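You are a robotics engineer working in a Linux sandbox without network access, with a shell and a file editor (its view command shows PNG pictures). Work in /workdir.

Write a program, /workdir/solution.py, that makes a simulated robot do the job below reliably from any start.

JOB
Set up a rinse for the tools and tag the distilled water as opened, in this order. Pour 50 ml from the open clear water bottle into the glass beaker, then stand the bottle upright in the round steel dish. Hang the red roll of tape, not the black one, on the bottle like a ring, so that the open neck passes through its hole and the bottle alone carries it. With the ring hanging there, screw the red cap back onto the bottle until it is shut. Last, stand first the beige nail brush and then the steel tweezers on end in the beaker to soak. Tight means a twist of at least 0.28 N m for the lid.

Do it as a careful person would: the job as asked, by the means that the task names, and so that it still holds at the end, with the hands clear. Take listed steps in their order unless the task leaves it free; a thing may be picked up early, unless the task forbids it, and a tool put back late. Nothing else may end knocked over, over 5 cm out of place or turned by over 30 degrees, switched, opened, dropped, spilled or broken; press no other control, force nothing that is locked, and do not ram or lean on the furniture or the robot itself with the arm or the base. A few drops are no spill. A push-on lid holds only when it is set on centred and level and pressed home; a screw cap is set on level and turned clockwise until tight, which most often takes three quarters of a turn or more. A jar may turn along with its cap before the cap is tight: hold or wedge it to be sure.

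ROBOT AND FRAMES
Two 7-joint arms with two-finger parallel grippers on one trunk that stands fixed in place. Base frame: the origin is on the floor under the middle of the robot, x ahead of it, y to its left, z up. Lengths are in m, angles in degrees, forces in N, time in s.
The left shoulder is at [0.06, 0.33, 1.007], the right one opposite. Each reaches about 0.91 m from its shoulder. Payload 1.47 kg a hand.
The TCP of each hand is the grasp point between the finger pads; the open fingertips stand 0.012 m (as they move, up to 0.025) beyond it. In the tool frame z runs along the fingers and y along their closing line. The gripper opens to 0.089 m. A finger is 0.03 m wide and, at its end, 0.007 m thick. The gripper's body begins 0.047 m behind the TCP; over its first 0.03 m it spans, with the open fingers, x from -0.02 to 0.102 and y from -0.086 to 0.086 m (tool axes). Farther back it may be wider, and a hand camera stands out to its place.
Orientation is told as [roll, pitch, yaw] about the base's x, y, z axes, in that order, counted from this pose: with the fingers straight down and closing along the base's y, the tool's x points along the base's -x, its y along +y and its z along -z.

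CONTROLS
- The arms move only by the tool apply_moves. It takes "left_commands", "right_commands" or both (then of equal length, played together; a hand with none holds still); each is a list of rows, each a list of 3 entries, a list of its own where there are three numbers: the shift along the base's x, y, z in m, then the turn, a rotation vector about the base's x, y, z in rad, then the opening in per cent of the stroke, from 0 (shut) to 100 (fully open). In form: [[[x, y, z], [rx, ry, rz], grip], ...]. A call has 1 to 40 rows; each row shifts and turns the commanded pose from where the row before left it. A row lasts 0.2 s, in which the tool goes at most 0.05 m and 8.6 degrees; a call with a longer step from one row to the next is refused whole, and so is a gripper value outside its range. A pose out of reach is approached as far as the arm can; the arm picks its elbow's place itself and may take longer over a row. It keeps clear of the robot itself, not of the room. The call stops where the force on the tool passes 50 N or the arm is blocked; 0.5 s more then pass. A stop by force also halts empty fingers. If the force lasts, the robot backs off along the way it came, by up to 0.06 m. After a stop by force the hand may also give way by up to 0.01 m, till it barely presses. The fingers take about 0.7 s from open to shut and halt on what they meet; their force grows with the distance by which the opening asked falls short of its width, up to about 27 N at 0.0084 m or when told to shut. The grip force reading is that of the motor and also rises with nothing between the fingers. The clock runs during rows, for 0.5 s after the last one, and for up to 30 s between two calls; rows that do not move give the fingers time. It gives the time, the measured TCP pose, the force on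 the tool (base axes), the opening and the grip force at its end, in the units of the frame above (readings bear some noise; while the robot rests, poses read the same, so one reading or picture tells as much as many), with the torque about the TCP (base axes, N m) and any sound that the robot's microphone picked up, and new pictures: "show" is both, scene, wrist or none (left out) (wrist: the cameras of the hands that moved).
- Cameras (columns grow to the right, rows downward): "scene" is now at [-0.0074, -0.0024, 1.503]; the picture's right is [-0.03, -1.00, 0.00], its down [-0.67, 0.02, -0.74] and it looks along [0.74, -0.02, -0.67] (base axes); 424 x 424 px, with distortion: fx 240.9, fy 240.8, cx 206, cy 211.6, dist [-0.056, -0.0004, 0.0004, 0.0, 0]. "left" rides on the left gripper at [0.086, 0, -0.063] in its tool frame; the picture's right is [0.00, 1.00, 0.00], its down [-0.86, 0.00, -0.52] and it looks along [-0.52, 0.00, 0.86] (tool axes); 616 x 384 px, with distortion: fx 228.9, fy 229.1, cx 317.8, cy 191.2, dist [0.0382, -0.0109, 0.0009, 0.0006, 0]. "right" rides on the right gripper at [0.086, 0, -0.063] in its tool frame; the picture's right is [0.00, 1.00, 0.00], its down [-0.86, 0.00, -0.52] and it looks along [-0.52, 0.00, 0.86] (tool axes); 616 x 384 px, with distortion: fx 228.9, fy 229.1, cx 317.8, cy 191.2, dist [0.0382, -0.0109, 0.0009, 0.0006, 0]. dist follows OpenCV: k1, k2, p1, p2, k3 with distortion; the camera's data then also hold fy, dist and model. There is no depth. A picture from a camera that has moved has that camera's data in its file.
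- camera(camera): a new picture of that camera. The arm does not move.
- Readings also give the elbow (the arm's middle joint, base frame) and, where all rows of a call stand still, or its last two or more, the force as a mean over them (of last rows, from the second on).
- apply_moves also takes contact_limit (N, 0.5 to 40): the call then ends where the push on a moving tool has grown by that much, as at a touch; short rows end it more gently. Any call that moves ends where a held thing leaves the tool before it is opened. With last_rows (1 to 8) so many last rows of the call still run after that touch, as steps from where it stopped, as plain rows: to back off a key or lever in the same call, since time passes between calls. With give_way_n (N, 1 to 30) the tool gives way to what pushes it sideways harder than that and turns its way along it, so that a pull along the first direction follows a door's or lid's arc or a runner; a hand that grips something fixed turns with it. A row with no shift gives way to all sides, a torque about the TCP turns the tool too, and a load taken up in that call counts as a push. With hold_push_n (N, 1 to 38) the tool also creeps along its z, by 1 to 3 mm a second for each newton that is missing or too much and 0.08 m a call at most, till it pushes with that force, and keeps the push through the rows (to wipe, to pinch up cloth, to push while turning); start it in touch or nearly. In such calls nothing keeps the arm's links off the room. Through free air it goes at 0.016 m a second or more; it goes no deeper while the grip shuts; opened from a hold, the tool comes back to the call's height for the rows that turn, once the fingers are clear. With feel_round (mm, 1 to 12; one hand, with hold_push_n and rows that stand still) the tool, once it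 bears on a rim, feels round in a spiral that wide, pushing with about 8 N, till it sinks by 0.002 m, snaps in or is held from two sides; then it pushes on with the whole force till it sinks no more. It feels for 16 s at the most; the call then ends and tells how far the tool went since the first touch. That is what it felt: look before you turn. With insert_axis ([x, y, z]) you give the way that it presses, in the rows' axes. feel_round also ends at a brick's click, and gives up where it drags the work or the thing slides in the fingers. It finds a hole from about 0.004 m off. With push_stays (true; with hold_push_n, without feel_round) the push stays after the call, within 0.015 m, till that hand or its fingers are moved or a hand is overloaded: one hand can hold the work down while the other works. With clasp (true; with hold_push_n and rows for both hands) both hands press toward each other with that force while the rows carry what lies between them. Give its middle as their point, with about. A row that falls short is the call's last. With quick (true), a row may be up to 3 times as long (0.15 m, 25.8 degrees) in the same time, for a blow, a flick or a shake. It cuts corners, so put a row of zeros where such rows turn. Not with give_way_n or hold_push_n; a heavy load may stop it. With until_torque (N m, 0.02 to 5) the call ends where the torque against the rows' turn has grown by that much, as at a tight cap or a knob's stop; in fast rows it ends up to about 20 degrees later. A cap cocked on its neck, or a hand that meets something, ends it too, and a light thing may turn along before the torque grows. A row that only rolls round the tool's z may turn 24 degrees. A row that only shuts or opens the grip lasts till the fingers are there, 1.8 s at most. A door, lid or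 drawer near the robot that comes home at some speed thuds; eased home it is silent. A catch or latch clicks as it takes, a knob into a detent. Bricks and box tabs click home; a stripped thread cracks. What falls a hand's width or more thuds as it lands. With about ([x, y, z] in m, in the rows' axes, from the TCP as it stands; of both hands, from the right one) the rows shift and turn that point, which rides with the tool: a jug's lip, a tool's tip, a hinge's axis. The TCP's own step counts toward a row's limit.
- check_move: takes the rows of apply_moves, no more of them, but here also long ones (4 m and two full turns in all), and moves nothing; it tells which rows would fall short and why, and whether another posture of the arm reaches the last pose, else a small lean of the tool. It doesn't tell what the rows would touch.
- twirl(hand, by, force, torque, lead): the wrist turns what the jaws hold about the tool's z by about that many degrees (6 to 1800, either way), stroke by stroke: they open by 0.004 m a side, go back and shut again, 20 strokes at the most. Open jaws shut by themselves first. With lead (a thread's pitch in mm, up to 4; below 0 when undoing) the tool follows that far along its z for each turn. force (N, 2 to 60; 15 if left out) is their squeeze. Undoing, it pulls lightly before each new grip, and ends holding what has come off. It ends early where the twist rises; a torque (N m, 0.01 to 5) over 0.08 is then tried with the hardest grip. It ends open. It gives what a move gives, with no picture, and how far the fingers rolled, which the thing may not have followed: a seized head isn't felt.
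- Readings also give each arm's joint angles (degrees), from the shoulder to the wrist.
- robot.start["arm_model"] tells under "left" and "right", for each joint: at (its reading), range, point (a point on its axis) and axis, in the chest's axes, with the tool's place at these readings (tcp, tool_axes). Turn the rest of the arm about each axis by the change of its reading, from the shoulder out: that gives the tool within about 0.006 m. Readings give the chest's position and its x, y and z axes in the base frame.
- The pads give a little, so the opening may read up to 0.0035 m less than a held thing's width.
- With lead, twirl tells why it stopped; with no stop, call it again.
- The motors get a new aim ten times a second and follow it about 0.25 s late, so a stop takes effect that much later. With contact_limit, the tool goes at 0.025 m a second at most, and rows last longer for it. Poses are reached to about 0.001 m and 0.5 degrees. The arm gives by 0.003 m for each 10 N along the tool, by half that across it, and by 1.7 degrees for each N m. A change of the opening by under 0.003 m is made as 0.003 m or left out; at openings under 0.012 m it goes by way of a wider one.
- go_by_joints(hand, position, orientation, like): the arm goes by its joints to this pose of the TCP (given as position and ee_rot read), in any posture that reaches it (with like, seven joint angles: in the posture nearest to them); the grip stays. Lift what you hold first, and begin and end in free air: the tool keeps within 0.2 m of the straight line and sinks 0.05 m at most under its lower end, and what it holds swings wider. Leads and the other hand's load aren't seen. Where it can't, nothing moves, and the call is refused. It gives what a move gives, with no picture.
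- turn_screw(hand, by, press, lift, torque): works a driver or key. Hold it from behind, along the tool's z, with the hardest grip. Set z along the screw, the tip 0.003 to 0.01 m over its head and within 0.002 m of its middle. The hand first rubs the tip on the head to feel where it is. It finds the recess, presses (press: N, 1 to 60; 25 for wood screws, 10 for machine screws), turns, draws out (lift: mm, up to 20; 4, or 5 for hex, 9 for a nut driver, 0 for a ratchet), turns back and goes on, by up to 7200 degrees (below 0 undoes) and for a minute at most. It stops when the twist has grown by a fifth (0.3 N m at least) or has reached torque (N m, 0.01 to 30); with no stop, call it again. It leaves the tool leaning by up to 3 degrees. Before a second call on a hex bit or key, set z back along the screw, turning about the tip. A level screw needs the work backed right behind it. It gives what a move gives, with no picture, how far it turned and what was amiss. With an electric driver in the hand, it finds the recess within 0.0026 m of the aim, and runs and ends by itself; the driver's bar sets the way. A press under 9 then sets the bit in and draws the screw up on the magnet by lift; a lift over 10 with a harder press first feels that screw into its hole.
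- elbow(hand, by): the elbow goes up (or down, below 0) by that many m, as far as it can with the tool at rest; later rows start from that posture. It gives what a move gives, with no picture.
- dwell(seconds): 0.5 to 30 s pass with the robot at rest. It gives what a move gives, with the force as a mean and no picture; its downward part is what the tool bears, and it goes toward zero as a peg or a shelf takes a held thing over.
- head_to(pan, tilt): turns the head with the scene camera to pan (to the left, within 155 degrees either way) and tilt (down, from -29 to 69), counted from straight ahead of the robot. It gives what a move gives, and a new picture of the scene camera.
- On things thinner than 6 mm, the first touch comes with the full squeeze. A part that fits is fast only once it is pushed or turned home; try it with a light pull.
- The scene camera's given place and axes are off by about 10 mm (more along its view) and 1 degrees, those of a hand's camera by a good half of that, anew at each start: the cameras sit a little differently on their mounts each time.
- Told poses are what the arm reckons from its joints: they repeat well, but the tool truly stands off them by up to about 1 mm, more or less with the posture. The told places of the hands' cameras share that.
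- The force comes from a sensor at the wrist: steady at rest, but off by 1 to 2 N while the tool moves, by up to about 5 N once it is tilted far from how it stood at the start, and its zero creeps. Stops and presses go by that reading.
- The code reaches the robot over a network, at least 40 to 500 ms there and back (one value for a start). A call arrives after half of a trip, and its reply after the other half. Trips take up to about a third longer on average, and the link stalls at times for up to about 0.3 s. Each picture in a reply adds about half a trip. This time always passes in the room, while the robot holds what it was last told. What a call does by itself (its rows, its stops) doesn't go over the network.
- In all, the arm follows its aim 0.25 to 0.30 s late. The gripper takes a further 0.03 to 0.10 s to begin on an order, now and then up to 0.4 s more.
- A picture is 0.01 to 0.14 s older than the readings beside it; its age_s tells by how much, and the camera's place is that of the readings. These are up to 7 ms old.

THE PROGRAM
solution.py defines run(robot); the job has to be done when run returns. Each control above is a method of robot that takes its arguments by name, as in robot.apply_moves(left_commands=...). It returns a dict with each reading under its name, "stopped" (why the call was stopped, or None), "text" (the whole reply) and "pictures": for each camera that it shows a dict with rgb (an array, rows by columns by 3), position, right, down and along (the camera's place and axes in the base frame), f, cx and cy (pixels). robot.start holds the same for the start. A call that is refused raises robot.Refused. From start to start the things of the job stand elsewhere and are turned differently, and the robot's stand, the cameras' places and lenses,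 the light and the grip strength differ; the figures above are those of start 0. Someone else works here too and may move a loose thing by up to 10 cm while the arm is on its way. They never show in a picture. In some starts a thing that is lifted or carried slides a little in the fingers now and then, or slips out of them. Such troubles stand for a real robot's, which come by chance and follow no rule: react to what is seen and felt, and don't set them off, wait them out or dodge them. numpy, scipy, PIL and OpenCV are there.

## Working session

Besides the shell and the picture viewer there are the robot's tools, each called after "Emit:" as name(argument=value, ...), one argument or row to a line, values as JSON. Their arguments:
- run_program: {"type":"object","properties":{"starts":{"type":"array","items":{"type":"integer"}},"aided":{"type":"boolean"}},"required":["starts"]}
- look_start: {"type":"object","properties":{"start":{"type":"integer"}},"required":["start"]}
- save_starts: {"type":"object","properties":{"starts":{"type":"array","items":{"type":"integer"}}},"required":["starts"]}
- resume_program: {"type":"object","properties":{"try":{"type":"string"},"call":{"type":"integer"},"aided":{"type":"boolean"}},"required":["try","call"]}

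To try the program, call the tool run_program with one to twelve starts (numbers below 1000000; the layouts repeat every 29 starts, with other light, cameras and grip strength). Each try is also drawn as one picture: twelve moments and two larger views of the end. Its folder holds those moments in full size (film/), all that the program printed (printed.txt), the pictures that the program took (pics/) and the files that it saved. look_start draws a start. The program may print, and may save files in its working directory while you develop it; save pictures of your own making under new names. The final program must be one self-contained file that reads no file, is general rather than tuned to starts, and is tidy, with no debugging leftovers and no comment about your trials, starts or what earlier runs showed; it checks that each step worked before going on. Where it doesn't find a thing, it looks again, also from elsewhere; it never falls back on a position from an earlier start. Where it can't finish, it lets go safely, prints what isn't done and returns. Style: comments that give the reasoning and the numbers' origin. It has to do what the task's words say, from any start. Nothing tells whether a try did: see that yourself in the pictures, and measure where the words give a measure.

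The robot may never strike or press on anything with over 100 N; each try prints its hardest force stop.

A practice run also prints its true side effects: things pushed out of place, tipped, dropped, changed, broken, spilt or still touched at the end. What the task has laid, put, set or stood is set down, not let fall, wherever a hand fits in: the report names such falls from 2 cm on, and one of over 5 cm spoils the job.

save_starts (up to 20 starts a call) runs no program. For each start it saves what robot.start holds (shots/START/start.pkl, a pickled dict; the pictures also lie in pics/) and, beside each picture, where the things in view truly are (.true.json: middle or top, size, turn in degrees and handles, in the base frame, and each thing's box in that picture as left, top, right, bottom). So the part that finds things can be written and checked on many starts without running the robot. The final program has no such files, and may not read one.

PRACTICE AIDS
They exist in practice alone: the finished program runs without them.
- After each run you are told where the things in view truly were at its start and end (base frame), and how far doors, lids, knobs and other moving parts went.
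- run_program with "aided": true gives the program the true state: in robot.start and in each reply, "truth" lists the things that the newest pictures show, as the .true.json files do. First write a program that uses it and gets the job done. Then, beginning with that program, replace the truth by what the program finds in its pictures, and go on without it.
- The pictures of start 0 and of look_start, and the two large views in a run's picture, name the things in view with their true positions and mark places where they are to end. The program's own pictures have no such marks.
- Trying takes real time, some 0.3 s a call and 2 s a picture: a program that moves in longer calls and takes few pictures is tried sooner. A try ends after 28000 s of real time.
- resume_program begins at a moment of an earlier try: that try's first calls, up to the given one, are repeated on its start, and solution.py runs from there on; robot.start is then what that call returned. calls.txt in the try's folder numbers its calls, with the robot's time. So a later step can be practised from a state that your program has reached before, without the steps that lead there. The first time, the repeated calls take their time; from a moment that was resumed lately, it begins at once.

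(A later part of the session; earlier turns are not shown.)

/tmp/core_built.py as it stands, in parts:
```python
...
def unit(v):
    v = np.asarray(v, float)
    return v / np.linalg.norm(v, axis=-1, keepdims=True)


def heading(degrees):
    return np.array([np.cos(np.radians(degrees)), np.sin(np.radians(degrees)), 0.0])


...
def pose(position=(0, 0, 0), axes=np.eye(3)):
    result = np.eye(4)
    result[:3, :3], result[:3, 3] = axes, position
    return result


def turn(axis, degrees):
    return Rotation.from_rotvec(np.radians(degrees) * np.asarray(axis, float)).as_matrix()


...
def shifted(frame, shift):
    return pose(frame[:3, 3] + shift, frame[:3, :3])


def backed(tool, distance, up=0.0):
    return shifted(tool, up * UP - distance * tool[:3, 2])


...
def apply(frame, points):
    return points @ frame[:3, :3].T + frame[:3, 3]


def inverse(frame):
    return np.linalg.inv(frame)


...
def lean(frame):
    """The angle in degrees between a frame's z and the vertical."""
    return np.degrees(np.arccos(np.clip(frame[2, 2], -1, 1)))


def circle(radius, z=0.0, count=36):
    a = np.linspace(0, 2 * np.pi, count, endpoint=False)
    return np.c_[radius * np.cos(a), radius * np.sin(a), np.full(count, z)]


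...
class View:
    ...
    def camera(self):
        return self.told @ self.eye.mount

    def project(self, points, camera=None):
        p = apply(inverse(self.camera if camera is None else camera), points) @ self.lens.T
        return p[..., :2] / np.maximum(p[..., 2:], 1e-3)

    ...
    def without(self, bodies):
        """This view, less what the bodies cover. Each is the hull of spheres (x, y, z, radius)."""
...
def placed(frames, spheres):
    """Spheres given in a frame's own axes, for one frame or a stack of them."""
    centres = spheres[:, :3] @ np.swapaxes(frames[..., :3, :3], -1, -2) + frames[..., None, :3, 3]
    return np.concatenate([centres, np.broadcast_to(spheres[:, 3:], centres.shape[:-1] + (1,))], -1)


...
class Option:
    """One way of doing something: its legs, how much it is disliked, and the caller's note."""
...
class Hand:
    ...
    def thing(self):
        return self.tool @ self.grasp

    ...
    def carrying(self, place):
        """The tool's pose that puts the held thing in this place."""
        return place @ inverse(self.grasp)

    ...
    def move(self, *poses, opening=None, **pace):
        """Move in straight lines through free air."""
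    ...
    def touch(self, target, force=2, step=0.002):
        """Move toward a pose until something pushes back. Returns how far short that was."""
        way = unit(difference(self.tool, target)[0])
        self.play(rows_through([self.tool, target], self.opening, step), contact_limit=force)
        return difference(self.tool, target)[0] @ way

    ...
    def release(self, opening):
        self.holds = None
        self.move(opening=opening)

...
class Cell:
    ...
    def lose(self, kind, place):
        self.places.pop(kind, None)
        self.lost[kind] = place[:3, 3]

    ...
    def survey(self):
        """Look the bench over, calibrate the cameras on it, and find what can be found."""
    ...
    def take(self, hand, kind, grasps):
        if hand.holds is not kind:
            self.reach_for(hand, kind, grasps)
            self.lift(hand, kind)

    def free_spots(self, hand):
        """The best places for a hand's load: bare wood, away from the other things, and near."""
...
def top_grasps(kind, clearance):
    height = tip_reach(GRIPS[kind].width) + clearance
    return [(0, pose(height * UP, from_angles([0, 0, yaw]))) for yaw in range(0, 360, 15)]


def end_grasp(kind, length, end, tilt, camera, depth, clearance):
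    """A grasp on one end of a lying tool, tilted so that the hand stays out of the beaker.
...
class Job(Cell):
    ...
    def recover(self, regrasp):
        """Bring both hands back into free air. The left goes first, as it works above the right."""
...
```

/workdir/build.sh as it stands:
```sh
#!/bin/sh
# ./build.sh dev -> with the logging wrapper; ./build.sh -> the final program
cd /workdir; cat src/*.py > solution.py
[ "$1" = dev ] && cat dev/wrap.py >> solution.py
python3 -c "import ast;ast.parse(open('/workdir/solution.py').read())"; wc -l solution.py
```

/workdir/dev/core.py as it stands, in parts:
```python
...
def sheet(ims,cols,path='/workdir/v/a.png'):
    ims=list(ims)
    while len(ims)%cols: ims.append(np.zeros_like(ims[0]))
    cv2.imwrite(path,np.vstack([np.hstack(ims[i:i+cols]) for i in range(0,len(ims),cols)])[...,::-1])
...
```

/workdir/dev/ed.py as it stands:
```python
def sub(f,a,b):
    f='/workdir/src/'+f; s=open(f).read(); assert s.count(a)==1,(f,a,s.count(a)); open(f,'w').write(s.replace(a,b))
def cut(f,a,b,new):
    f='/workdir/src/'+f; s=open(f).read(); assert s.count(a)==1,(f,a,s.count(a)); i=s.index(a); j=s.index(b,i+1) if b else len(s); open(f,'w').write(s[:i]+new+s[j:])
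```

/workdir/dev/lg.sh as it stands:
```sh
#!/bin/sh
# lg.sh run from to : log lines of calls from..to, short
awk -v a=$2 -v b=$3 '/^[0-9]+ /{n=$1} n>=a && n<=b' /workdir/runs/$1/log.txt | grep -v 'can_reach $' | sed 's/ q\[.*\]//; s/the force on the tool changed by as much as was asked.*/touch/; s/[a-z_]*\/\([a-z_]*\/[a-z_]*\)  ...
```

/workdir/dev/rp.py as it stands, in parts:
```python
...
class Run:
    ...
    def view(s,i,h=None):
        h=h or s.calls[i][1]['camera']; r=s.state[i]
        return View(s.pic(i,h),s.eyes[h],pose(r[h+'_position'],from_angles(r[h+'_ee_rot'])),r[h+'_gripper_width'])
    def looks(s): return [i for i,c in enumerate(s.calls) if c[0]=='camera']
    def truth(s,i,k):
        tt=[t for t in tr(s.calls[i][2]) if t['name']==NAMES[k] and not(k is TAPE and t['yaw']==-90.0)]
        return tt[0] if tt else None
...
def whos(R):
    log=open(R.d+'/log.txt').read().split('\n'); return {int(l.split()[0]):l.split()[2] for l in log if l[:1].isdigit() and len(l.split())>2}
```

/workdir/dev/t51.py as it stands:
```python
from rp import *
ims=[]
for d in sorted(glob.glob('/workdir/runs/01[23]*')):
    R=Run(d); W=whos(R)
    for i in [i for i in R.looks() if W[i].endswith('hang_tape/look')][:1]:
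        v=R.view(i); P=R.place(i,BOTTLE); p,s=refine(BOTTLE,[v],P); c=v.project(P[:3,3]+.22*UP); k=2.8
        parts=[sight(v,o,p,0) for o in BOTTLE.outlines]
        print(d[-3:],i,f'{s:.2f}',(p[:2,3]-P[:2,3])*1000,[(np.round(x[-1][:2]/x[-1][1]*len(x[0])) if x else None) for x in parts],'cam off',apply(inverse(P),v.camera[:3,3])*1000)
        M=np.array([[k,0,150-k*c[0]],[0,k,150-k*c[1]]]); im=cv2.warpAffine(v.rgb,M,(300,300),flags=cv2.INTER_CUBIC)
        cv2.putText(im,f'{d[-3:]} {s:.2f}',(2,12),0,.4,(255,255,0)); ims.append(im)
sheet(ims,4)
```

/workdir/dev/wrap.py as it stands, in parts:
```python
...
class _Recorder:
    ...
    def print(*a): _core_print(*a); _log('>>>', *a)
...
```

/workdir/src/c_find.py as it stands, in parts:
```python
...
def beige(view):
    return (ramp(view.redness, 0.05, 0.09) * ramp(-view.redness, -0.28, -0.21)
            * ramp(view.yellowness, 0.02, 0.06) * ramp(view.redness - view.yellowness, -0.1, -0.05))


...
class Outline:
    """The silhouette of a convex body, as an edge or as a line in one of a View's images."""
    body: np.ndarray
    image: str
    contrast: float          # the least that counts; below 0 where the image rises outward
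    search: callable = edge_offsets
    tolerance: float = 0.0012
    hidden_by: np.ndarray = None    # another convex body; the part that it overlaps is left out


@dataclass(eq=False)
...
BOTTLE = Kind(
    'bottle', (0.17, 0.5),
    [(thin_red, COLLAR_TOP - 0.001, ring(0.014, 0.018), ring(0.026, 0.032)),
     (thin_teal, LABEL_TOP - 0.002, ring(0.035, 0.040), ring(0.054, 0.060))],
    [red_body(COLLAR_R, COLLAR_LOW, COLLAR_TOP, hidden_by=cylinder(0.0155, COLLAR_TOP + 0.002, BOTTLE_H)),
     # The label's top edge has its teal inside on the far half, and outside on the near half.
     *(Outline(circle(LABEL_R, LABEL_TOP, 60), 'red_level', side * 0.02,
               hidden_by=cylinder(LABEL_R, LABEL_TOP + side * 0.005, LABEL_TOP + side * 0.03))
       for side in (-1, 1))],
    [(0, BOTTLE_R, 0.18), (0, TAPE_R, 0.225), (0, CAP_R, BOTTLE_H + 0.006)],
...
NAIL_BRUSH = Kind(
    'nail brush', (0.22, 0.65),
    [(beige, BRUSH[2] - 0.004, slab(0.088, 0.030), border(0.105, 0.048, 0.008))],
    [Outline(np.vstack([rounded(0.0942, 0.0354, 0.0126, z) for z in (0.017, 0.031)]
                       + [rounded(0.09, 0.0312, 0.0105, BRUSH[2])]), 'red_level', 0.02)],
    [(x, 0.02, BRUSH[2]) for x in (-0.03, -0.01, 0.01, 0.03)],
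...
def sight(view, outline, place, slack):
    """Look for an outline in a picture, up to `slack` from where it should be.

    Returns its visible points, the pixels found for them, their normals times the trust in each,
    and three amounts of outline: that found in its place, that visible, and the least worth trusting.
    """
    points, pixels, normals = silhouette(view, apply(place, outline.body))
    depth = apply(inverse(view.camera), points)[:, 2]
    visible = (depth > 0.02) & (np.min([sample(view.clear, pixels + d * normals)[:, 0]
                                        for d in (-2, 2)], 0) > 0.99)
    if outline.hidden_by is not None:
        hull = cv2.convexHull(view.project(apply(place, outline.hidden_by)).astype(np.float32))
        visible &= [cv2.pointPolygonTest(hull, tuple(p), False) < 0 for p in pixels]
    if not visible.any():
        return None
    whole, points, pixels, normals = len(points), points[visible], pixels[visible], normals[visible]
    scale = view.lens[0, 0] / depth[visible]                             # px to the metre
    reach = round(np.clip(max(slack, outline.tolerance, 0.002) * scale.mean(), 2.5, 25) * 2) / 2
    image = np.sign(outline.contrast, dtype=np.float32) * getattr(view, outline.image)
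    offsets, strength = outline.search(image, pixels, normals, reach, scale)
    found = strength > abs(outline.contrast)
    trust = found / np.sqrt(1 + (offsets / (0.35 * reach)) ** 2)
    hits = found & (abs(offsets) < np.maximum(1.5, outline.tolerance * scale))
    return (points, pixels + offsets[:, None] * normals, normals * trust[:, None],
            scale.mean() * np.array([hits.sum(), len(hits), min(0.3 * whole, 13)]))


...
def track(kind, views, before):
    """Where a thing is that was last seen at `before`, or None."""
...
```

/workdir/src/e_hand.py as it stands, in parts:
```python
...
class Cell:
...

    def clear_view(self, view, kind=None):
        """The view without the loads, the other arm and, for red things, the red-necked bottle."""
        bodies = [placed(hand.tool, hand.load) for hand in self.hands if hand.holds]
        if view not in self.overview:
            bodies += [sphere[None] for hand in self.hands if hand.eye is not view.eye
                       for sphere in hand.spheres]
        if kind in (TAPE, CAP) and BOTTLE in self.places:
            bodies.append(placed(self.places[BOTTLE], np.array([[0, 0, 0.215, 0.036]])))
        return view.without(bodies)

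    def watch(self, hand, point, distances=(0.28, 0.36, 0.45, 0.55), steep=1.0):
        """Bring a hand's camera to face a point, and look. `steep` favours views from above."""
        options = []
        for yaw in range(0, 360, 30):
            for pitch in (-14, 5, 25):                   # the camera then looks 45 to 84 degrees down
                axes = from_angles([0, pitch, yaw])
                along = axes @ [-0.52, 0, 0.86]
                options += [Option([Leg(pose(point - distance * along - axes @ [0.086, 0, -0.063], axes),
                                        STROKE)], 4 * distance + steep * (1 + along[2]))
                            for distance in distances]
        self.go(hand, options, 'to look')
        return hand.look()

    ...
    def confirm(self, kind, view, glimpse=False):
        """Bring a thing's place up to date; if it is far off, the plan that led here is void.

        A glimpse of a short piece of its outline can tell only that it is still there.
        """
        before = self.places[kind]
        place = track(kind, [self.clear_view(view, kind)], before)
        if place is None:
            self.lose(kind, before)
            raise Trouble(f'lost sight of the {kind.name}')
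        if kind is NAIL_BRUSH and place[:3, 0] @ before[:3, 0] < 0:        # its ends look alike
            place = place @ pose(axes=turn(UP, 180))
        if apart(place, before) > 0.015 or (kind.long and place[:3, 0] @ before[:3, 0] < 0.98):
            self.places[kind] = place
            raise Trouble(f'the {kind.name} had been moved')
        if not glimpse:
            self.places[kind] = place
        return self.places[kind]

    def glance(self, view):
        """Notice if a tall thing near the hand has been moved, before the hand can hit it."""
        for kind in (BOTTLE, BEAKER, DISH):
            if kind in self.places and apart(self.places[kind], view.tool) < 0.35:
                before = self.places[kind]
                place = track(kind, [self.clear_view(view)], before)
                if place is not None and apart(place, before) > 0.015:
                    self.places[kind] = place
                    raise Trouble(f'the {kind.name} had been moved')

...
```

```bash
cd /workdir/dev; export OMP_NUM_THREADS=1 OPENBLAS_NUM_THREADS=1; python3 - <<'E'
from ed import *
sub('c_find.py',"""    hidden_by: np.ndarray = None    # another convex body; the part that it overlaps is left out
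""","""    hidden_by: np.ndarray = None    # another convex body; the part that it overlaps is left out
    steepest: float = 90.0          # degrees over the thing's own level from which it still shows
""")
sub('c_find.py',"""     # The label's top edge has its teal inside on the far half, and outside on the near half.
     *(Outline(circle(LABEL_R, LABEL_TOP, 60), 'red_level', side * 0.02,
""","""     # The label's top edge has its teal inside on the far half, and outside on the near half.
     # From above, the bottle's shoulder refracts it out of sight.
     *(Outline(circle(LABEL_R, LABEL_TOP, 60), 'red_level', side * 0.02, steepest=62,
""")
sub('c_find.py',"""    if not visible.any():
        return None
""","""    toward_camera = unit(apply(inverse(place), view.camera[:3, 3]) - outline.body.mean(0))
    if not visible.any() or toward_camera[2] > heading(outline.steepest)[1]:
        return None
""")
cut('e_hand.py',"    def clear_view(","    def watch(",'''    def clear_view(self, view, kind=None):
        """The view without the loads, the other arm and, if another kind is sought, the bottle.

        Its red collar could pass for the cap, and its water's edge for the beaker's rim.
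        """
        bodies = [placed(hand.tool, hand.load) for hand in self.hands if hand.holds]
        if view not in self.overview:
            bodies += [sphere[None] for hand in self.hands if hand.eye is not view.eye
                       for sphere in hand.spheres]
        if kind not in (None, BOTTLE) and BOTTLE in self.places:
            bodies.append(placed(self.places[BOTTLE], np.array([[0, 0, 0.04, BOTTLE_R], [0, 0, 0.215, 0.036]])))
        return view.without(bodies)

''')
sub('e_hand.py',"place = track(kind, [self.clear_view(view)], before)\n                if place is not None and apart","place = track(kind, [self.clear_view(view, kind)], before)\n                if place is not None and apart")
E
python3 t51.py | cut -c1-60; cat > t53.py <<'E'
from rp import *
R=Run('013_start210'); ims=[]
for i in [i for i in R.looks() if i>150][:9]:
    t=R.truth(i,NAIL_BRUSH)
    if not t: continue
    v=R.view(i); c=v.project(np.array(t['centre'])); k=np.linalg.norm(v.camera[:3,3]-t['centre'])/v.lens[0,0]*2000
    M=np.array([[k,0,150-k*c[0]],[0,k,150-k*c[1]]]); w=lambda a:cv2.warpAffine(a,M,(300,300),flags=cv2.INTER_CUBIC); g=lambda a:np.dstack([np.clip(w(a)*255,0,255).astype(np.uint8)]*3)
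    ims.append(np.vstack([w(v.rgb),g(beige(v)),g(v.red_level*2+.3)]))
sheet(ims[:5],5)
E
python3 t53.py
```

```text
203 106 1.00 [ 2.34 -0.84] [array([20., 20.]), None, None] c
204 252 1.00 [-0.43 -1.46] [array([20., 20.]), None, None] c
205 105 1.00 [ 0.92 -1.24] [array([20., 20.]), None, None] c
206 96 0.95 [ 0.06 -2.11] [array([20., 21.]), None, None] ca
207 128 1.00 [ 0.62 -1.28] [array([21., 21.]), None, None] c
208 99 0.87 [-0.24 -0.56] [array([20., 23.]), None, None] ca
209 97 1.00 [ 0.73 -1.24] [array([23., 23.]), None, None] ca
210 100 1.00 [1.88 0.74] [array([23., 23.]), None, None] cam
211 101 1.00 [-0.38  0.19] [array([23., 23.]), None, None] c
212 108 1.00 [-1.13 -0.48] [array([24., 24.]), None, None] c
213 95 0.96 [ 0.63 -0.85] [array([25., 25.]), None, None] ca
214 105 1.00 [1.   0.06] [array([22., 22.]), None, None] cam
```

View /workdir/v/a.png

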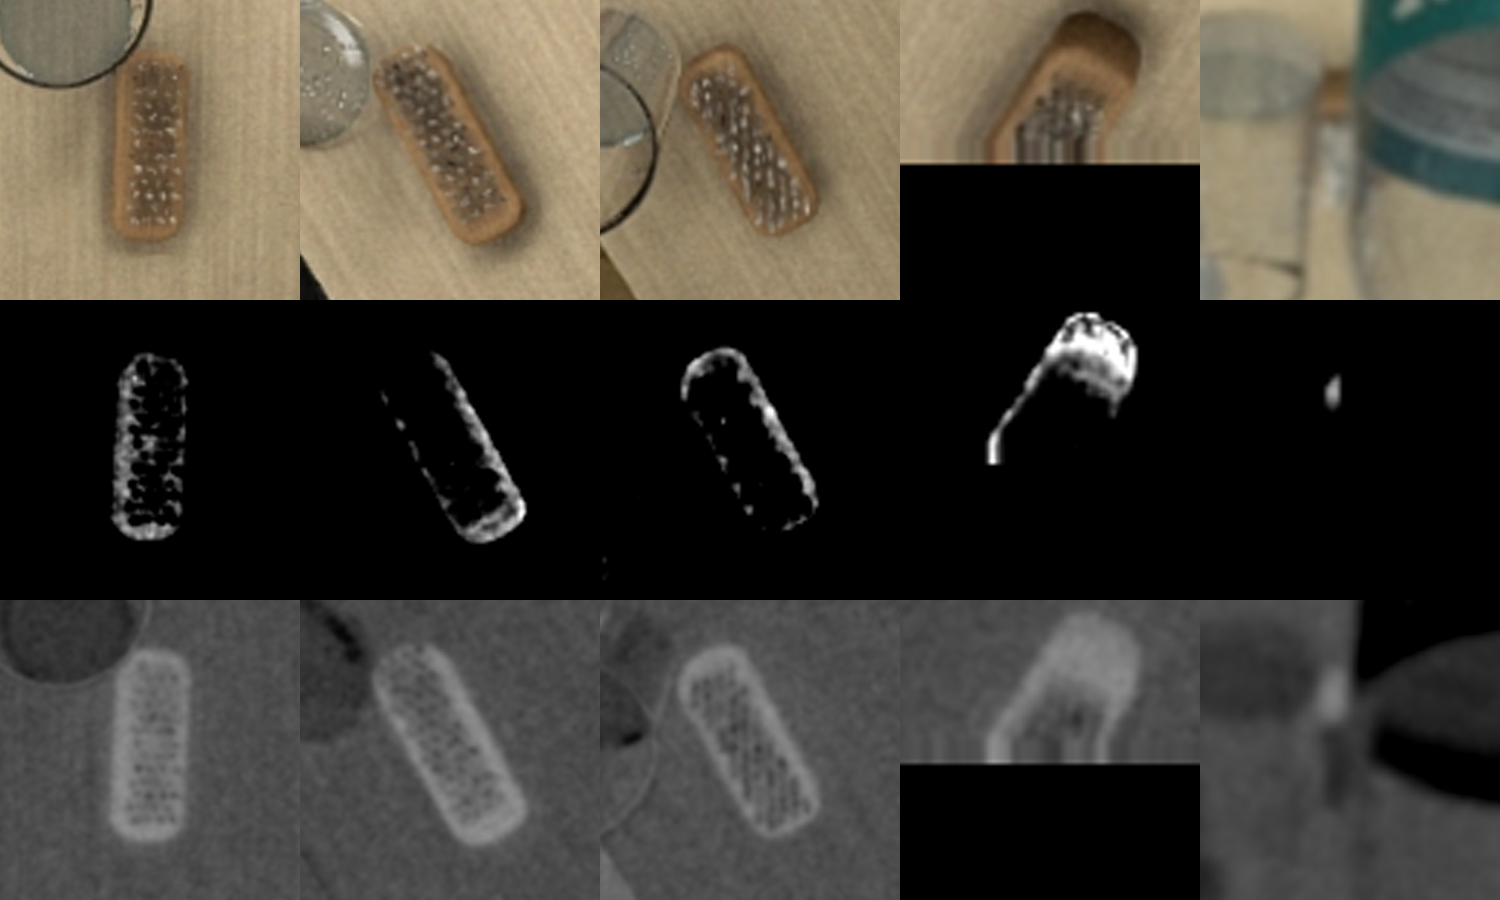

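```bash
cd /workdir/dev; cat > e_drop.py <<'E'

# ---- experiment: drop things on purpose and picture how they land
def _experiment(rec):
    job = Job(rec); job.survey(); rng = np.random.default_rng(int(abs(rec.start['left_joint angles'][0]) * 1000 + job.places[BOTTLE][0, 3] * 1e5))
    def pictures(hand, kind, spot):
        for dist, steep in (((0.34, 0.42), 1), ((0.2, 0.26), 10), ((0.2, 0.28), -3)):
            try: job.watch(hand, spot, dist, steep)
            except Trouble as t: print('watch', t); continue
            c, yaw, tilt, n = rec.truth[kind.name]
            if n == rec.n: spot = np.r_[c[:2], BENCH]
        print(kind.name, 'landed', c, yaw, tilt, n == rec.n)
        return c, yaw, tilt
    def drop(hand, kind, height, most):
        spot = max(job.free_spots(hand), key=lambda s: min(s[1][0, 3] - job.area[0, 0], 0.16) - 0.05 * s[0])[1]
        options = []
        for _ in range(30):
            axes = turn(UP, rng.uniform(-40, 40)) @ hand.thing[:3, :3] @ turn(Y, rng.uniform(-most, most)) @ turn(X, rng.uniform(-most, most) * 0.7)
            options.append(Option([hand.leg(hand.carrying(pose(spot[:3, 3] + height * UP, axes)))], rng.uniform(0, 2)))
        job.go(hand, options, 'to drop')
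        print(kind.name, 'dropped from', hand.thing[:3, 3].round(3), 'lean', round(lean(hand.thing)))
        hand.release(STROKE); job.lose(kind, spot)
        return pictures(hand, kind, spot[:3, 3])
    R, L = job.right, job.left
    steps = [(R, NAIL_BRUSH, [(0, end_grasp(NAIL_BRUSH, 0, 1, t, 1, 0.015, 0.003)) for t in (70, 90, 110)] + [(0, end_grasp(NAIL_BRUSH, 0, -1, t, 1, 0.015, 0.003)) for t in (70, 90, 110)], 0.13, 80, 3),
             (R, STEEL_TWEEZERS, [(0, end_grasp(STEEL_TWEEZERS, TWEEZERS[0], -1, t, c, 0.021, 0.0005)) for t in (90, 70) for c in (1, -1)], 0.14, 80, 1),
             (L, TAPE, top_grasps(TAPE, 0.005), 0.15, 5, 1), (L, CAP, top_grasps(CAP, 0.009), 0.15, 5, 1)]
    for hand, kind, grasps, height, most, times in steps:
        try:
            job.take(hand, kind, grasps)
            for n in range(times):
                c, yaw, tilt = drop(hand, kind, height, most)
                if n + 1 == times or abs(c[2] - 0.767) > 0.004: break
                place = pose([*c[:2], BENCH], turn(UP, yaw))
                g = job.go(hand, [Option([Leg(backed(place @ g, 0.08), 0.07), Leg(place @ g, 0.07)], 0, g) for _, g in grasps], 'again').note
                hand.touch(place @ g, force=4, step=0.005); hand.move(opening=0); print('width', hand.width)
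                hand.holds, hand.grasp = kind, inverse(hand.tool) @ place
                hand.move(shifted(hand.tool, 0.1 * UP))
        except Trouble as t:
            print(kind.name, t)
            try: job.recover(True)
            except Trouble: pass
_core_run = _experiment
E
cd ..; ./build.sh dev; cat dev/e_drop.py >> solution.py
```

```text
2095 solution.py
```

Emit:
run_program(
  starts=[215,217,218,219],
  aided=true,
)

```text
start 215: the program ran to its end; ended at 110 s after 77 calls; force stops 0; side effects: tape was dropped, not set down; picture: runs/017_start215/film.png
truly, at the start (base frame, m): distilled water bottle middle [0.626, 0.013, 0.871], turned -165.0 degrees; lab beaker middle [0.688, -0.101, 0.797], turned -8.0 degrees; parts dish top [0.665, 0.27, 0.764], turned -90.0 degrees; insulating tape middle [0.638, 0.423, 0.759], turned 56.0 degrees; nail brush middle [0.525, -0.089, 0.767], turned 72.0 degrees; beaker top [0.69, -0.101, 0.754], turned -8.0 degrees; tweezers middle [0.562, -0.231, 0.754], turned 94.0 degrees
truly, at the end (base frame, m): distilled water bottle middle [0.626, 0.013, 0.871], turned -165.0 degrees; lab beaker middle [0.688, -0.101, 0.797], turned -8.0 degrees; parts dish top [0.665, 0.27, 0.764], turned -90.0 degrees; insulating tape middle [0.748, 0.576, 0.759], turned 2.0 degrees; nail brush middle [0.602, -0.083, 0.767], turned 82.0 degrees; beaker top [0.69, -0.101, 0.754], turned -8.0 degrees; tweezers middle [0.725, -0.353, 0.754], turned 147.0 degrees; lid middle [0.75, 0.577, 0.777], turned 32.0 degrees; soldering iron middle [0.823, 0.472, 0.788], turned -90.0 degrees; insulating tape middle [0.625, 0.51, 0.759], turned -90.0 degrees; iron stand middle [0.822, 0.467, 0.773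], turned -90.0 degrees; temperature dial middle [0.888, 0.616, 0.781], turned to 0.0 degrees (shut 0.0, open 270.0); brass wool pot middle [0.93, 0.525, 0.767], turned -90.0 degrees; circuit board middle [0.806, 0.318, 0.76], turned -86.0 degrees; iron cord middle [0.898, 0.701, 0.755]; soldering station middle [0.96, 0.638, 0.799], turned -90.0 degrees
truly, parts that move: copy socket lever turns from 0 (shut) to 80 (open) degrees: 0 at the start, 0 to 0 on the way, 0 at the end; tester dial turns from 0 (shut) to 180 (open) degrees: 0 at the start, 0 to 0 on the way, 0 at the end; copy socket jaw slides from 0 (shut) to 5 (open) mm: 0 at the start, 0 to 0 on the way, 0 at the end; tester bay spring slides from 0 (shut) to 4 (open) mm: -0 at the start, -0 to -0 on the way, -0 at the end; write button slides from 0 (shut) to 3 (open) mm: -0 at the start, -0 to -0 on the way, -0 at the end; check button slides from 0 (shut) to 3 (open) mm: -0 at the start, -0 to -0 on the way, -0 at the end; second charger bay spring slides from 0 (shut) to 4 (open) mm: -0 at the start, -0 to -0 on the way, -0 at the end; top desk pedestal drawer slides from 0 (shut) to 455 (open) mm: 0 at the start, 0 to 0 on the way, 0 at the end
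nail brush the nail brush had been moved
tweezers dropped from [ 0.681 -0.353  0.89 ] lean 49
tweezers landed [ 0.725 -0.353  0.754] 147.0 0 True
red tape dropped from [0.74  0.546 0.9  ] lean 3
red tape landed [0.748 0.576 0.759] 2.0 0 True
cap dropped from [0.71  0.545 0.9  ] lean 4
cap landed [0.75  0.577 0.777] 32.0 143 True

start 217: the program ran to its end; ended at 130 s after 88 calls; force stops 0; side effects: tape tipped; tape was dropped, not set down; picture: runs/017_start217/film.png
truly, at the start (base frame, m): distilled water bottle middle [0.642, 0.099, 0.871], turned -175.0 degrees; lab beaker middle [0.527, 0.069, 0.797], turned 91.0 degrees; parts dish top [0.665, 0.27, 0.764], turned -90.0 degrees; insulating tape middle [0.53, 0.361, 0.759], turned -24.0 degrees; nail brush middle [0.651, -0.319, 0.767], turned 36.0 degrees; tweezers middle [0.69, -0.01, 0.754], turned 0.0 degrees
truly, at the end (base frame, m): distilled water bottle middle [0.642, 0.099, 0.871], turned -175.0 degrees; lab beaker middle [0.527, 0.069, 0.797], turned 91.0 degrees; parts dish top [0.665, 0.27, 0.764], turned -90.0 degrees; insulating tape middle [0.735, 0.539, 0.781], turned -17.0 degrees; nail brush middle [0.731, -0.481, 0.767], turned 24.0 degrees; beaker top [0.527, 0.071, 0.754], turned 91.0 degrees; tweezers middle [0.676, -0.149, 0.754], turned -20.0 degrees; lid middle [0.558, -0.171, 0.761], turned -105.0 degrees; tester bay spring middle [0.816, -0.14, 0.784], slid to -0.0 (shut 0.0, open 0.004); first charger bay spring middle [0.846, -0.264, 0.784], slid to -0.0 (shut 0.0, open 0.004); rechargeable battery middle [0.798, -0.356, 0.757], turned -81.0 degrees; tester dial middle [0.878, -0.176, 0.788], turned to 0.0 degrees (shut 0.0, open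 180.0); battery tester middle [0.875, -0.162, 0.769], turned -90.0 degrees; memory chip middle [0.779, 0.061, 0.753], turned -102.0 degrees; rechargeable battery middle [0.812, -0.395, 0.757], turned -98.0 degrees; battery charger middle [0.89, -0.285, 0.769], turned -90.0 degrees
truly, parts that move: tester dial turns from 0 (shut) to 180 (open) degrees: 0 at the start, 0 to 0 on the way, 0 at the end; copy socket jaw slides from 0 (shut) to 5 (open) mm: 0 at the start, 0 to 0 on the way, 0 at the end; top desk pedestal drawer slides from 0 (shut) to 455 (open) mm: 0 at the start, 0 to 0 on the way, 0 at the end; write button slides from 0 (shut) to 3 (open) mm: -0 at the start, -0 to -0 on the way, -0 at the end; second charger bay spring slides from 0 (shut) to 4 (open) mm: -0 at the start, -0 to -0 on the way, -0 at the end; first charger bay spring slides from 0 (shut) to 4 (open) mm: -0 at the start, -0 to -0 on the way, -0 at the end; tester bay spring slides from 0 (shut) to 4 (open) mm: -0 at the start, -0 to -0 on the way, -0 at the end; check button slides from 0 (shut) to 3 (open) mm: -0 at the start, -0 to -0 on the way, -0 at the end
nail brush dropped from [ 0.708 -0.412  0.879] lean 54
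nail brush landed [ 0.731 -0.481  0.767] 24.0 180 True
nail brush the right hand has no free way again
tweezers dropped from [ 0.678 -0.142  0.889] lean 25
tweezers landed [ 0.676 -0.149  0.754] -20.0 0 True
red tape dropped from [0.738 0.548 0.9  ] lean 5
red tape landed [0.735 0.539 0.781] -17.0 90 True
cap the left hand has no free way to drop

start 218: the program ran to its end; ended at 129 s after 65 calls; force stops 0; side effects: bottle/cap is still touched; picture: runs/017_start218/film.png
truly, at the start (base frame, m): distilled water bottle middle [0.707, 0.027, 0.871], turned -83.0 degrees; lab beaker middle [0.543, -0.036, 0.797], turned 165.0 degrees; parts dish top [0.591, 0.358, 0.764], turned 177.0 degrees; insulating tape middle [0.536, 0.626, 0.759], turned 53.0 degrees; nail brush middle [0.724, -0.266, 0.767], turned 19.0 degrees; tweezers middle [0.563, -0.223, 0.754], turned 17.0 degrees
truly, at the end (base frame, m): distilled water bottle middle [0.707, 0.027, 0.871], turned -83.0 degrees; lab beaker middle [0.543, -0.036, 0.797], turned 165.0 degrees; parts dish top [0.591, 0.358, 0.764], turned 177.0 degrees; insulating tape middle [0.613, 0.596, 0.759], turned 55.0 degrees; nail brush middle [0.796, -0.255, 0.767], turned -100.0 degrees; beaker top [0.541, -0.035, 0.754], turned 165.0 degrees; tweezers middle [0.637, -0.295, 0.754], turned 21.0 degrees; lid middle [0.57, 0.17, 0.881], turned -90.0 degrees; steel parts dish middle [0.591, 0.358, 0.771], turned 177.0 degrees; memory chip middle [0.784, 0.112, 0.753], turned -66.0 degrees; solder wick middle [0.795, 0.164, 0.754], turned -115.0 degrees; memory chip middle [0.779, 0.061, 0.753], turned -102.0 degrees; circuit board middle [0.806, 0.228, 0.76], turned -114.0 degrees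; memory chip middle [0.822, 0.088, 0.753], turned -128.0 degrees; circuit board middle [0.806, 0.318, 0.76], turned -86.0 degrees; case screw middle [0.858, 0.187, 0.753], turned 110.0 degrees
truly, parts that move: tester dial turns from 0 (shut) to 180 (open) degrees: 0 at the start, 0 to 0 on the way, 0 at the end; copy socket jaw slides from 0 (shut) to 5 (open) mm: 0 at the start, 0 to 0 on the way, 0 at the end; write button slides from 0 (shut) to 3 (open) mm: -0 at the start, -0 to -0 on the way, -0 at the end; check button slides from 0 (shut) to 3 (open) mm: -0 at the start, -0 to -0 on the way, -0 at the end; first charger bay spring slides from 0 (shut) to 4 (open) mm: -0 at the start, -0 to -0 on the way, -0 at the end; second charger bay spring slides from 0 (shut) to 4 (open) mm: -0 at the start, -0 to -0 on the way, -0 at the end; tester bay spring slides from 0 (shut) to 4 (open) mm: -0 at the start, -0 to -0 on the way, -0 at the end; copy socket lever turns from 0 (shut) to 80 (open) degrees: 0 at the start, 0 to 0 on the way, 0 at the end
nail brush dropped from [ 0.708 -0.383  0.88 ] lean 55
nail brush landed [ 0.796 -0.255  0.767] -100.0 77 True
nail brush the right hand has no free way again
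tweezers dropped from [ 0.679 -0.412  0.89 ] lean 25
tweezers landed [ 0.637 -0.295  0.754] 21.0 0 True
red tape the red tape had been moved
cap the left hand has no free way to drop

start 219: the program ran to its end; ended at 118 s after 78 calls; force stops 0; side effects: tape was dropped, not set down; picture: runs/017_start219/film.png
truly, at the start (base frame, m): distilled water bottle middle [0.629, -0.031, 0.871], turned 123.0 degrees; lab beaker middle [0.693, -0.254, 0.797], turned -67.0 degrees; parts dish top [0.665, 0.22, 0.764], turned -90.0 degrees; insulating tape middle [0.61, 0.558, 0.759], turned 15.0 degrees; nail brush middle [0.62, -0.457, 0.767], turned 40.0 degrees; beaker top [0.694, -0.255, 0.754], turned -67.0 degrees; tweezers middle [0.529, -0.26, 0.754], turned 88.0 degrees
truly, at the end (base frame, m): distilled water bottle middle [0.629, -0.031, 0.871], turned 123.0 degrees; lab beaker middle [0.693, -0.254, 0.797], turned -67.0 degrees; parts dish top [0.665, 0.22, 0.764], turned -90.0 degrees; insulating tape middle [0.715, 0.552, 0.759], turned 33.0 degrees; nail brush middle [0.695, -0.502, 0.767], turned 36.0 degrees; beaker top [0.694, -0.255, 0.754], turned -67.0 degrees; tweezers middle [0.653, -0.082, 0.754], turned -14.0 degrees; lid middle [0.689, 0.491, 0.761], turned -87.0 degrees; insulating tape middle [0.625, 0.46, 0.759], turned -90.0 degrees; soldering iron middle [0.823, 0.422, 0.788], turned -90.0 degrees; iron stand middle [0.822, 0.417, 0.773], turned -90.0 degrees; circuit board middle [0.806, 0.268, 0.76], turned -86.0 degrees; steel parts dish middle [0.665, 0.22, 0.771], turned -90.0 degrees; temperature dial middle [0.888, 0.566, 0.781], turned to 0.0 degrees (shut 0.0, open 270.0); brass wool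 pot middle [0.93, 0.475, 0.767], turned -90.0 degrees; circuit board middle [0.884, 0.254, 0.76], turned -59.0 degrees
truly, parts that move: soldering station switch turns from 0 (shut) to 44 (open) degrees: -0 at the start, -0 to -0 on the way, -0 at the end; copy socket jaw slides from 0 (shut) to 5 (open) mm: 0 at the start, 0 to 0 on the way, 0 at the end; tester dial turns from 0 (shut) to 180 (open) degrees: 0 at the start, 0 to 0 on the way, 0 at the end; tester bay spring slides from 0 (shut) to 4 (open) mm: -0 at the start, -0 to -0 on the way, -0 at the end; top desk pedestal drawer slides from 0 (shut) to 455 (open) mm: 0 at the start, 0 to 0 on the way, 0 at the end; write button slides from 0 (shut) to 3 (open) mm: -0 at the start, -0 to -0 on the way, -0 at the end; check button slides from 0 (shut) to 3 (open) mm: -0 at the start, -0 to -0 on the way, -0 at the end; copy socket lever turns from 0 (shut) to 80 (open) degrees: 0 at the start, 0 to 0 on the way, 0 at the end
nail brush the nail brush had been moved
tweezers dropped from [ 0.68  -0.132  0.891] lean 44
watch the right hand has no free way to look
tweezers landed [ 0.653 -0.082  0.754] -14.0 90 True
red tape dropped from [0.71  0.557 0.899] lean 5
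red tape landed [0.715 0.552 0.759] 33.0 0 True
cap dropped from [0.71  0.497 0.899] lean 2
cap landed [0.689 0.491 0.761] -87.0 0 True
```

```bash
cd /workdir/dev; export OMP_NUM_THREADS=1 OPENBLAS_NUM_THREADS=1; cat > t53.py <<'E'
from rp import *
ims=[]
for d,K in (('017_start218',NAIL_BRUSH),('017_start217',NAIL_BRUSH),('017_start219',STEEL_TWEEZERS)):
  R=Run(d); W=whos(R); n=0
  for i in [i for i in R.looks() if 'pictures' in W[i]]:
    t=R.truth(i,K)
    if not t or t['tilt']==0 or n>2 or (d[-1]=='7' and n>0): continue
    n+=1; print(d,i,t)
    v=R.view(i); c=v.project(np.array(t['centre'])); k=np.linalg.norm(v.camera[:3,3]-t['centre'])/v.lens[0,0]*1700
    M=np.array([[k,0,125-k*c[0]],[0,k,125-k*c[1]]]); w=lambda a:cv2.warpAffine(a,M,(250,250),flags=cv2.INTER_CUBIC); g=lambda a:np.dstack([np.clip(w(a)*255,0,255).astype(np.uint8)]*3)
    ims.append(np.vstack([w(v.rgb),g(v.redness*4+.2),g(v.thin_dark*3)]))
sheet(ims[:7],7)
E
python3 t53.py | cut -c1-250; W=170 ./lg.sh 017_start218 58 66
```

```text
017_start218 21 {'name': 'nail brush', 'centre': [0.796, -0.255, 0.767], 'size': [0.095, 0.036, 0.034], 'yaw': -100.0, 'tilt': 77, 'foot_top_z': [0.746, 0.789]}
017_start218 24 {'name': 'nail brush', 'centre': [0.796, -0.255, 0.767], 'size': [0.095, 0.036, 0.034], 'yaw': -100.0, 'tilt': 77, 'foot_top_z': [0.746, 0.789]}
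017_start218 27 {'name': 'nail brush', 'centre': [0.796, -0.255, 0.767], 'size': [0.095, 0.036, 0.034], 'yaw': -100.0, 'tilt': 77, 'foot_top_z': [0.746, 0.789]}
017_start217 21 {'name': 'nail brush', 'centre': [0.731, -0.481, 0.767], 'size': [0.095, 0.036, 0.034], 'yaw': 24.0, 'tilt': 180, 'foot_top_z': [0.75, 0.784]}
017_start219 27 {'name': 'tweezers', 'centre': [0.653, -0.082, 0.754], 'size': [0.12, 0.011, 0.009], 'yaw': -14.0, 'tilt': 90, 'foot_top_z': [0.746, 0.763]}
017_start219 34 {'name': 'tweezers', 'centre': [0.653, -0.082, 0.754], 'size': [0.12, 0.011, 0.009], 'yaw': -14.0, 'tilt': 90, 'foot_top_z': [0.746, 0.763]}
017_start219 51 {'name': 'tweezers', 'centre': [0.653, -0.082, 0.754], 'size': [0.12, 0.011, 0.009], 'yaw': -14.0, 'tilt': 90, 'foot_top_z': [0.746, 0.763]}
58 116.5 _experiment/take/go/move l (569.9,170.4,912.8) x^89.9 w60.1 F[-0.1,0.2,0.1]
59 0.0 _experiment/reach_for/look left
      fit cap 0.95 at (569.8,171.6,761.0) lean 0.0 d(-0.5,1.1,0.0) err (-0.2,1.6,0.0)
      fit bottle 0.00 at (707.3,27.2,871.5) lean 0.0 d(0.0,0.0,0.0) err (0.3,0.2,0.5)
      cand bottle [0.0, 0.0, 0.0]
      fit beaker 0.00 at (541.1,-35.3,845.0) lean 0.0 d(0.0,0.0,0.0) err (0.1,-0.3,-0.0)
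      fit beaker 0.00 at (541.1,-35.3,845.0) lean 0.0 d(0.0,0.0,0.0) err (0.1,-0.3,-0.0)
      fit beaker 0.00 at (541.1,-35.3,845.0) lean 0.0 d(0.0,0.0,0.0) err (0.1,-0.3,-0.0)
      fit beaker 0.00 at (541.1,-35.3,845.0) lean 0.0 d(0.0,0.0,0.0) err (0.1,-0.3,-0.0)
      fit beaker 0.00 at (541.1,-35.3,845.0) lean 0.0 d(0.0,0.0,0.0) err (0.1,-0.3,-0.0)
      fit beaker 0.00 at (541.1,-35.3,845.0) lean 0.0 d(0.0,0.0,0.0) err (0.1,-0.3,-0.0)
      fit beaker 0.00 at (541.1,-35.3,845.0) lean 0.0 d(0.0,0.0,0.0) err (0.1,-0.3,-0.0)
      fit beaker 0.00 at (541.1,-35.3,845.0) lean 0.0 d(0.0,0.0,0.0) err (0.1,-0.3,-0.0)
      fit beaker 0.00 at (541.1,-35.3,845.0) lean 0.0 d(0.0,0.0,0.0) err (0.1,-0.3,-0.0)
      fit beaker 0.00 at (541.1,-35.3,845.0) lean 0.0 d(0.0,0.0,0.0) err (0.1,-0.3,-0.0)
      fit beaker 0.00 at (541.1,-35.3,845.0) lean 0.0 d(0.0,0.0,0.0) err (0.1,-0.3,-0.0)
      fit beaker 0.00 at (541.1,-35.3,845.0) lean 0.0 d(0.0,0.0,0.0) err (0.1,-0.3,-0.0)
      cand beaker [0.14, 0.09, 0.09]
      fit dish 0.89 at (592.8,359.0,770.0) lean 0.0 d(1.7,-0.3,-0.0) err (1.8,1.0,0.0)
60 119.6 _experiment/reach_for/move l (569.6,172.2,818.1) x^89.8 w60.1 F[0.1,0.0,0.5]
61 0.0 _experiment/reach_for/look left
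      fit cap 1.00 at (569.6,171.3,761.0) lean 0.0 d(-0.2,-0.2,0.0) err (-0.4,1.3,0.0)
      fit bottle 0.00 at (707.3,27.2,871.5) lean 0.0 d(0.0,0.0,0.0) err (0.3,0.2,0.5)
      cand bottle [0.0, 0.0, 0.0]
      fit beaker 0.00 at (541.1,-35.3,845.0) lean 0.0 d(0.0,0.0,0.0) err (0.1,-0.3,-0.0)
      fit beaker 0.00 at (541.1,-35.3,845.0) lean 0.0 d(0.0,0.0,0.0) err (0.1,-0.3,-0.0)
      fit beaker 0.00 at (541.1,-35.3,845.0) lean 0.0 d(0.0,0.0,0.0) err (0.1,-0.3,-0.0)
      fit beaker 0.00 at (541.1,-35.3,845.0) lean 0.0 d(0.0,0.0,0.0) err (0.1,-0.3,-0.0)
      fit beaker 0.00 at (541.1,-35.3,845.0) lean 0.0 d(0.0,0.0,0.0) err (0.1,-0.3,-0.0)
      fit beaker 0.00 at (541.1,-35.3,845.0) lean 0.0 d(0.0,0.0,0.0) err (0.1,-0.3,-0.0)
      fit beaker 0.00 at (541.1,-35.3,845.0) lean 0.0 d(0.0,0.0,0.0) err (0.1,-0.3,-0.0)
      fit beaker 0.00 at (541.1,-35.3,845.0) lean 0.0 d(0.0,0.0,0.0) err (0.1,-0.3,-0.0)
      fit beaker 0.00 at (541.1,-35.3,845.0) lean 0.0 d(0.0,0.0,0.0) err (0.1,-0.3,-0.0)
      fit beaker 0.00 at (541.1,-35.3,845.0) lean 0.0 d(0.0,0.0,0.0) err (0.1,-0.3,-0.0)
      fit beaker 0.00 at (541.1,-35.3,845.0) lean 0.0 d(0.0,0.0,0.0) err (0.1,-0.3,-0.0)
      fit beaker 0.00 at (541.1,-35.3,845.0) lean 0.0 d(0.0,0.0,0.0) err (0.1,-0.3,-0.0)
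      cand beaker [0.05, 0.04, 0.03]
      fit dish 1.00 at (591.5,358.6,770.0) lean 0.0 d(0.4,-0.7,-0.0) err (0.5,0.6,0.0)
62 123.2 _experiment/reach_for/touch l (569.9,170.6,783.1) x^89.8 w60.1 F[0.0,-0.1,0.2]
63 125.4 _experiment/take/seize/move l (570.0,170.6,783.4) x^89.8 w34.4 F[-0.1,-0.2,0.2]
64 127.7 _experiment/take/back_out/move l (569.4,171.2,903.4) x^90.1 w34.4 F[-0.2,0.0,0.1]
65 0.0 _experiment/lift/look left
      TRUE cap (570.0,170.0,761.0) -> (570.0,170.0,881.0) yaw -90.0 tilt 0
      fit cap 1.00 at (569.0,172.1,881.0) lean 0.3 d(0.0,-0.0,-0.0) err (-1.0,2.1,0.0)
      fit cap 1.00 at (569.2,171.2,881.8) lean 0.3 d(0.2,-0.8,0.8) err (-0.8,1.2,0.8)
      fit cap 1.00 at (569.2,171.3,881.7) lean 0.7 d(0.2,-0.7,0.7) err (-0.8,1.3,0.7)
>>> cap the left hand has no free way to drop
```

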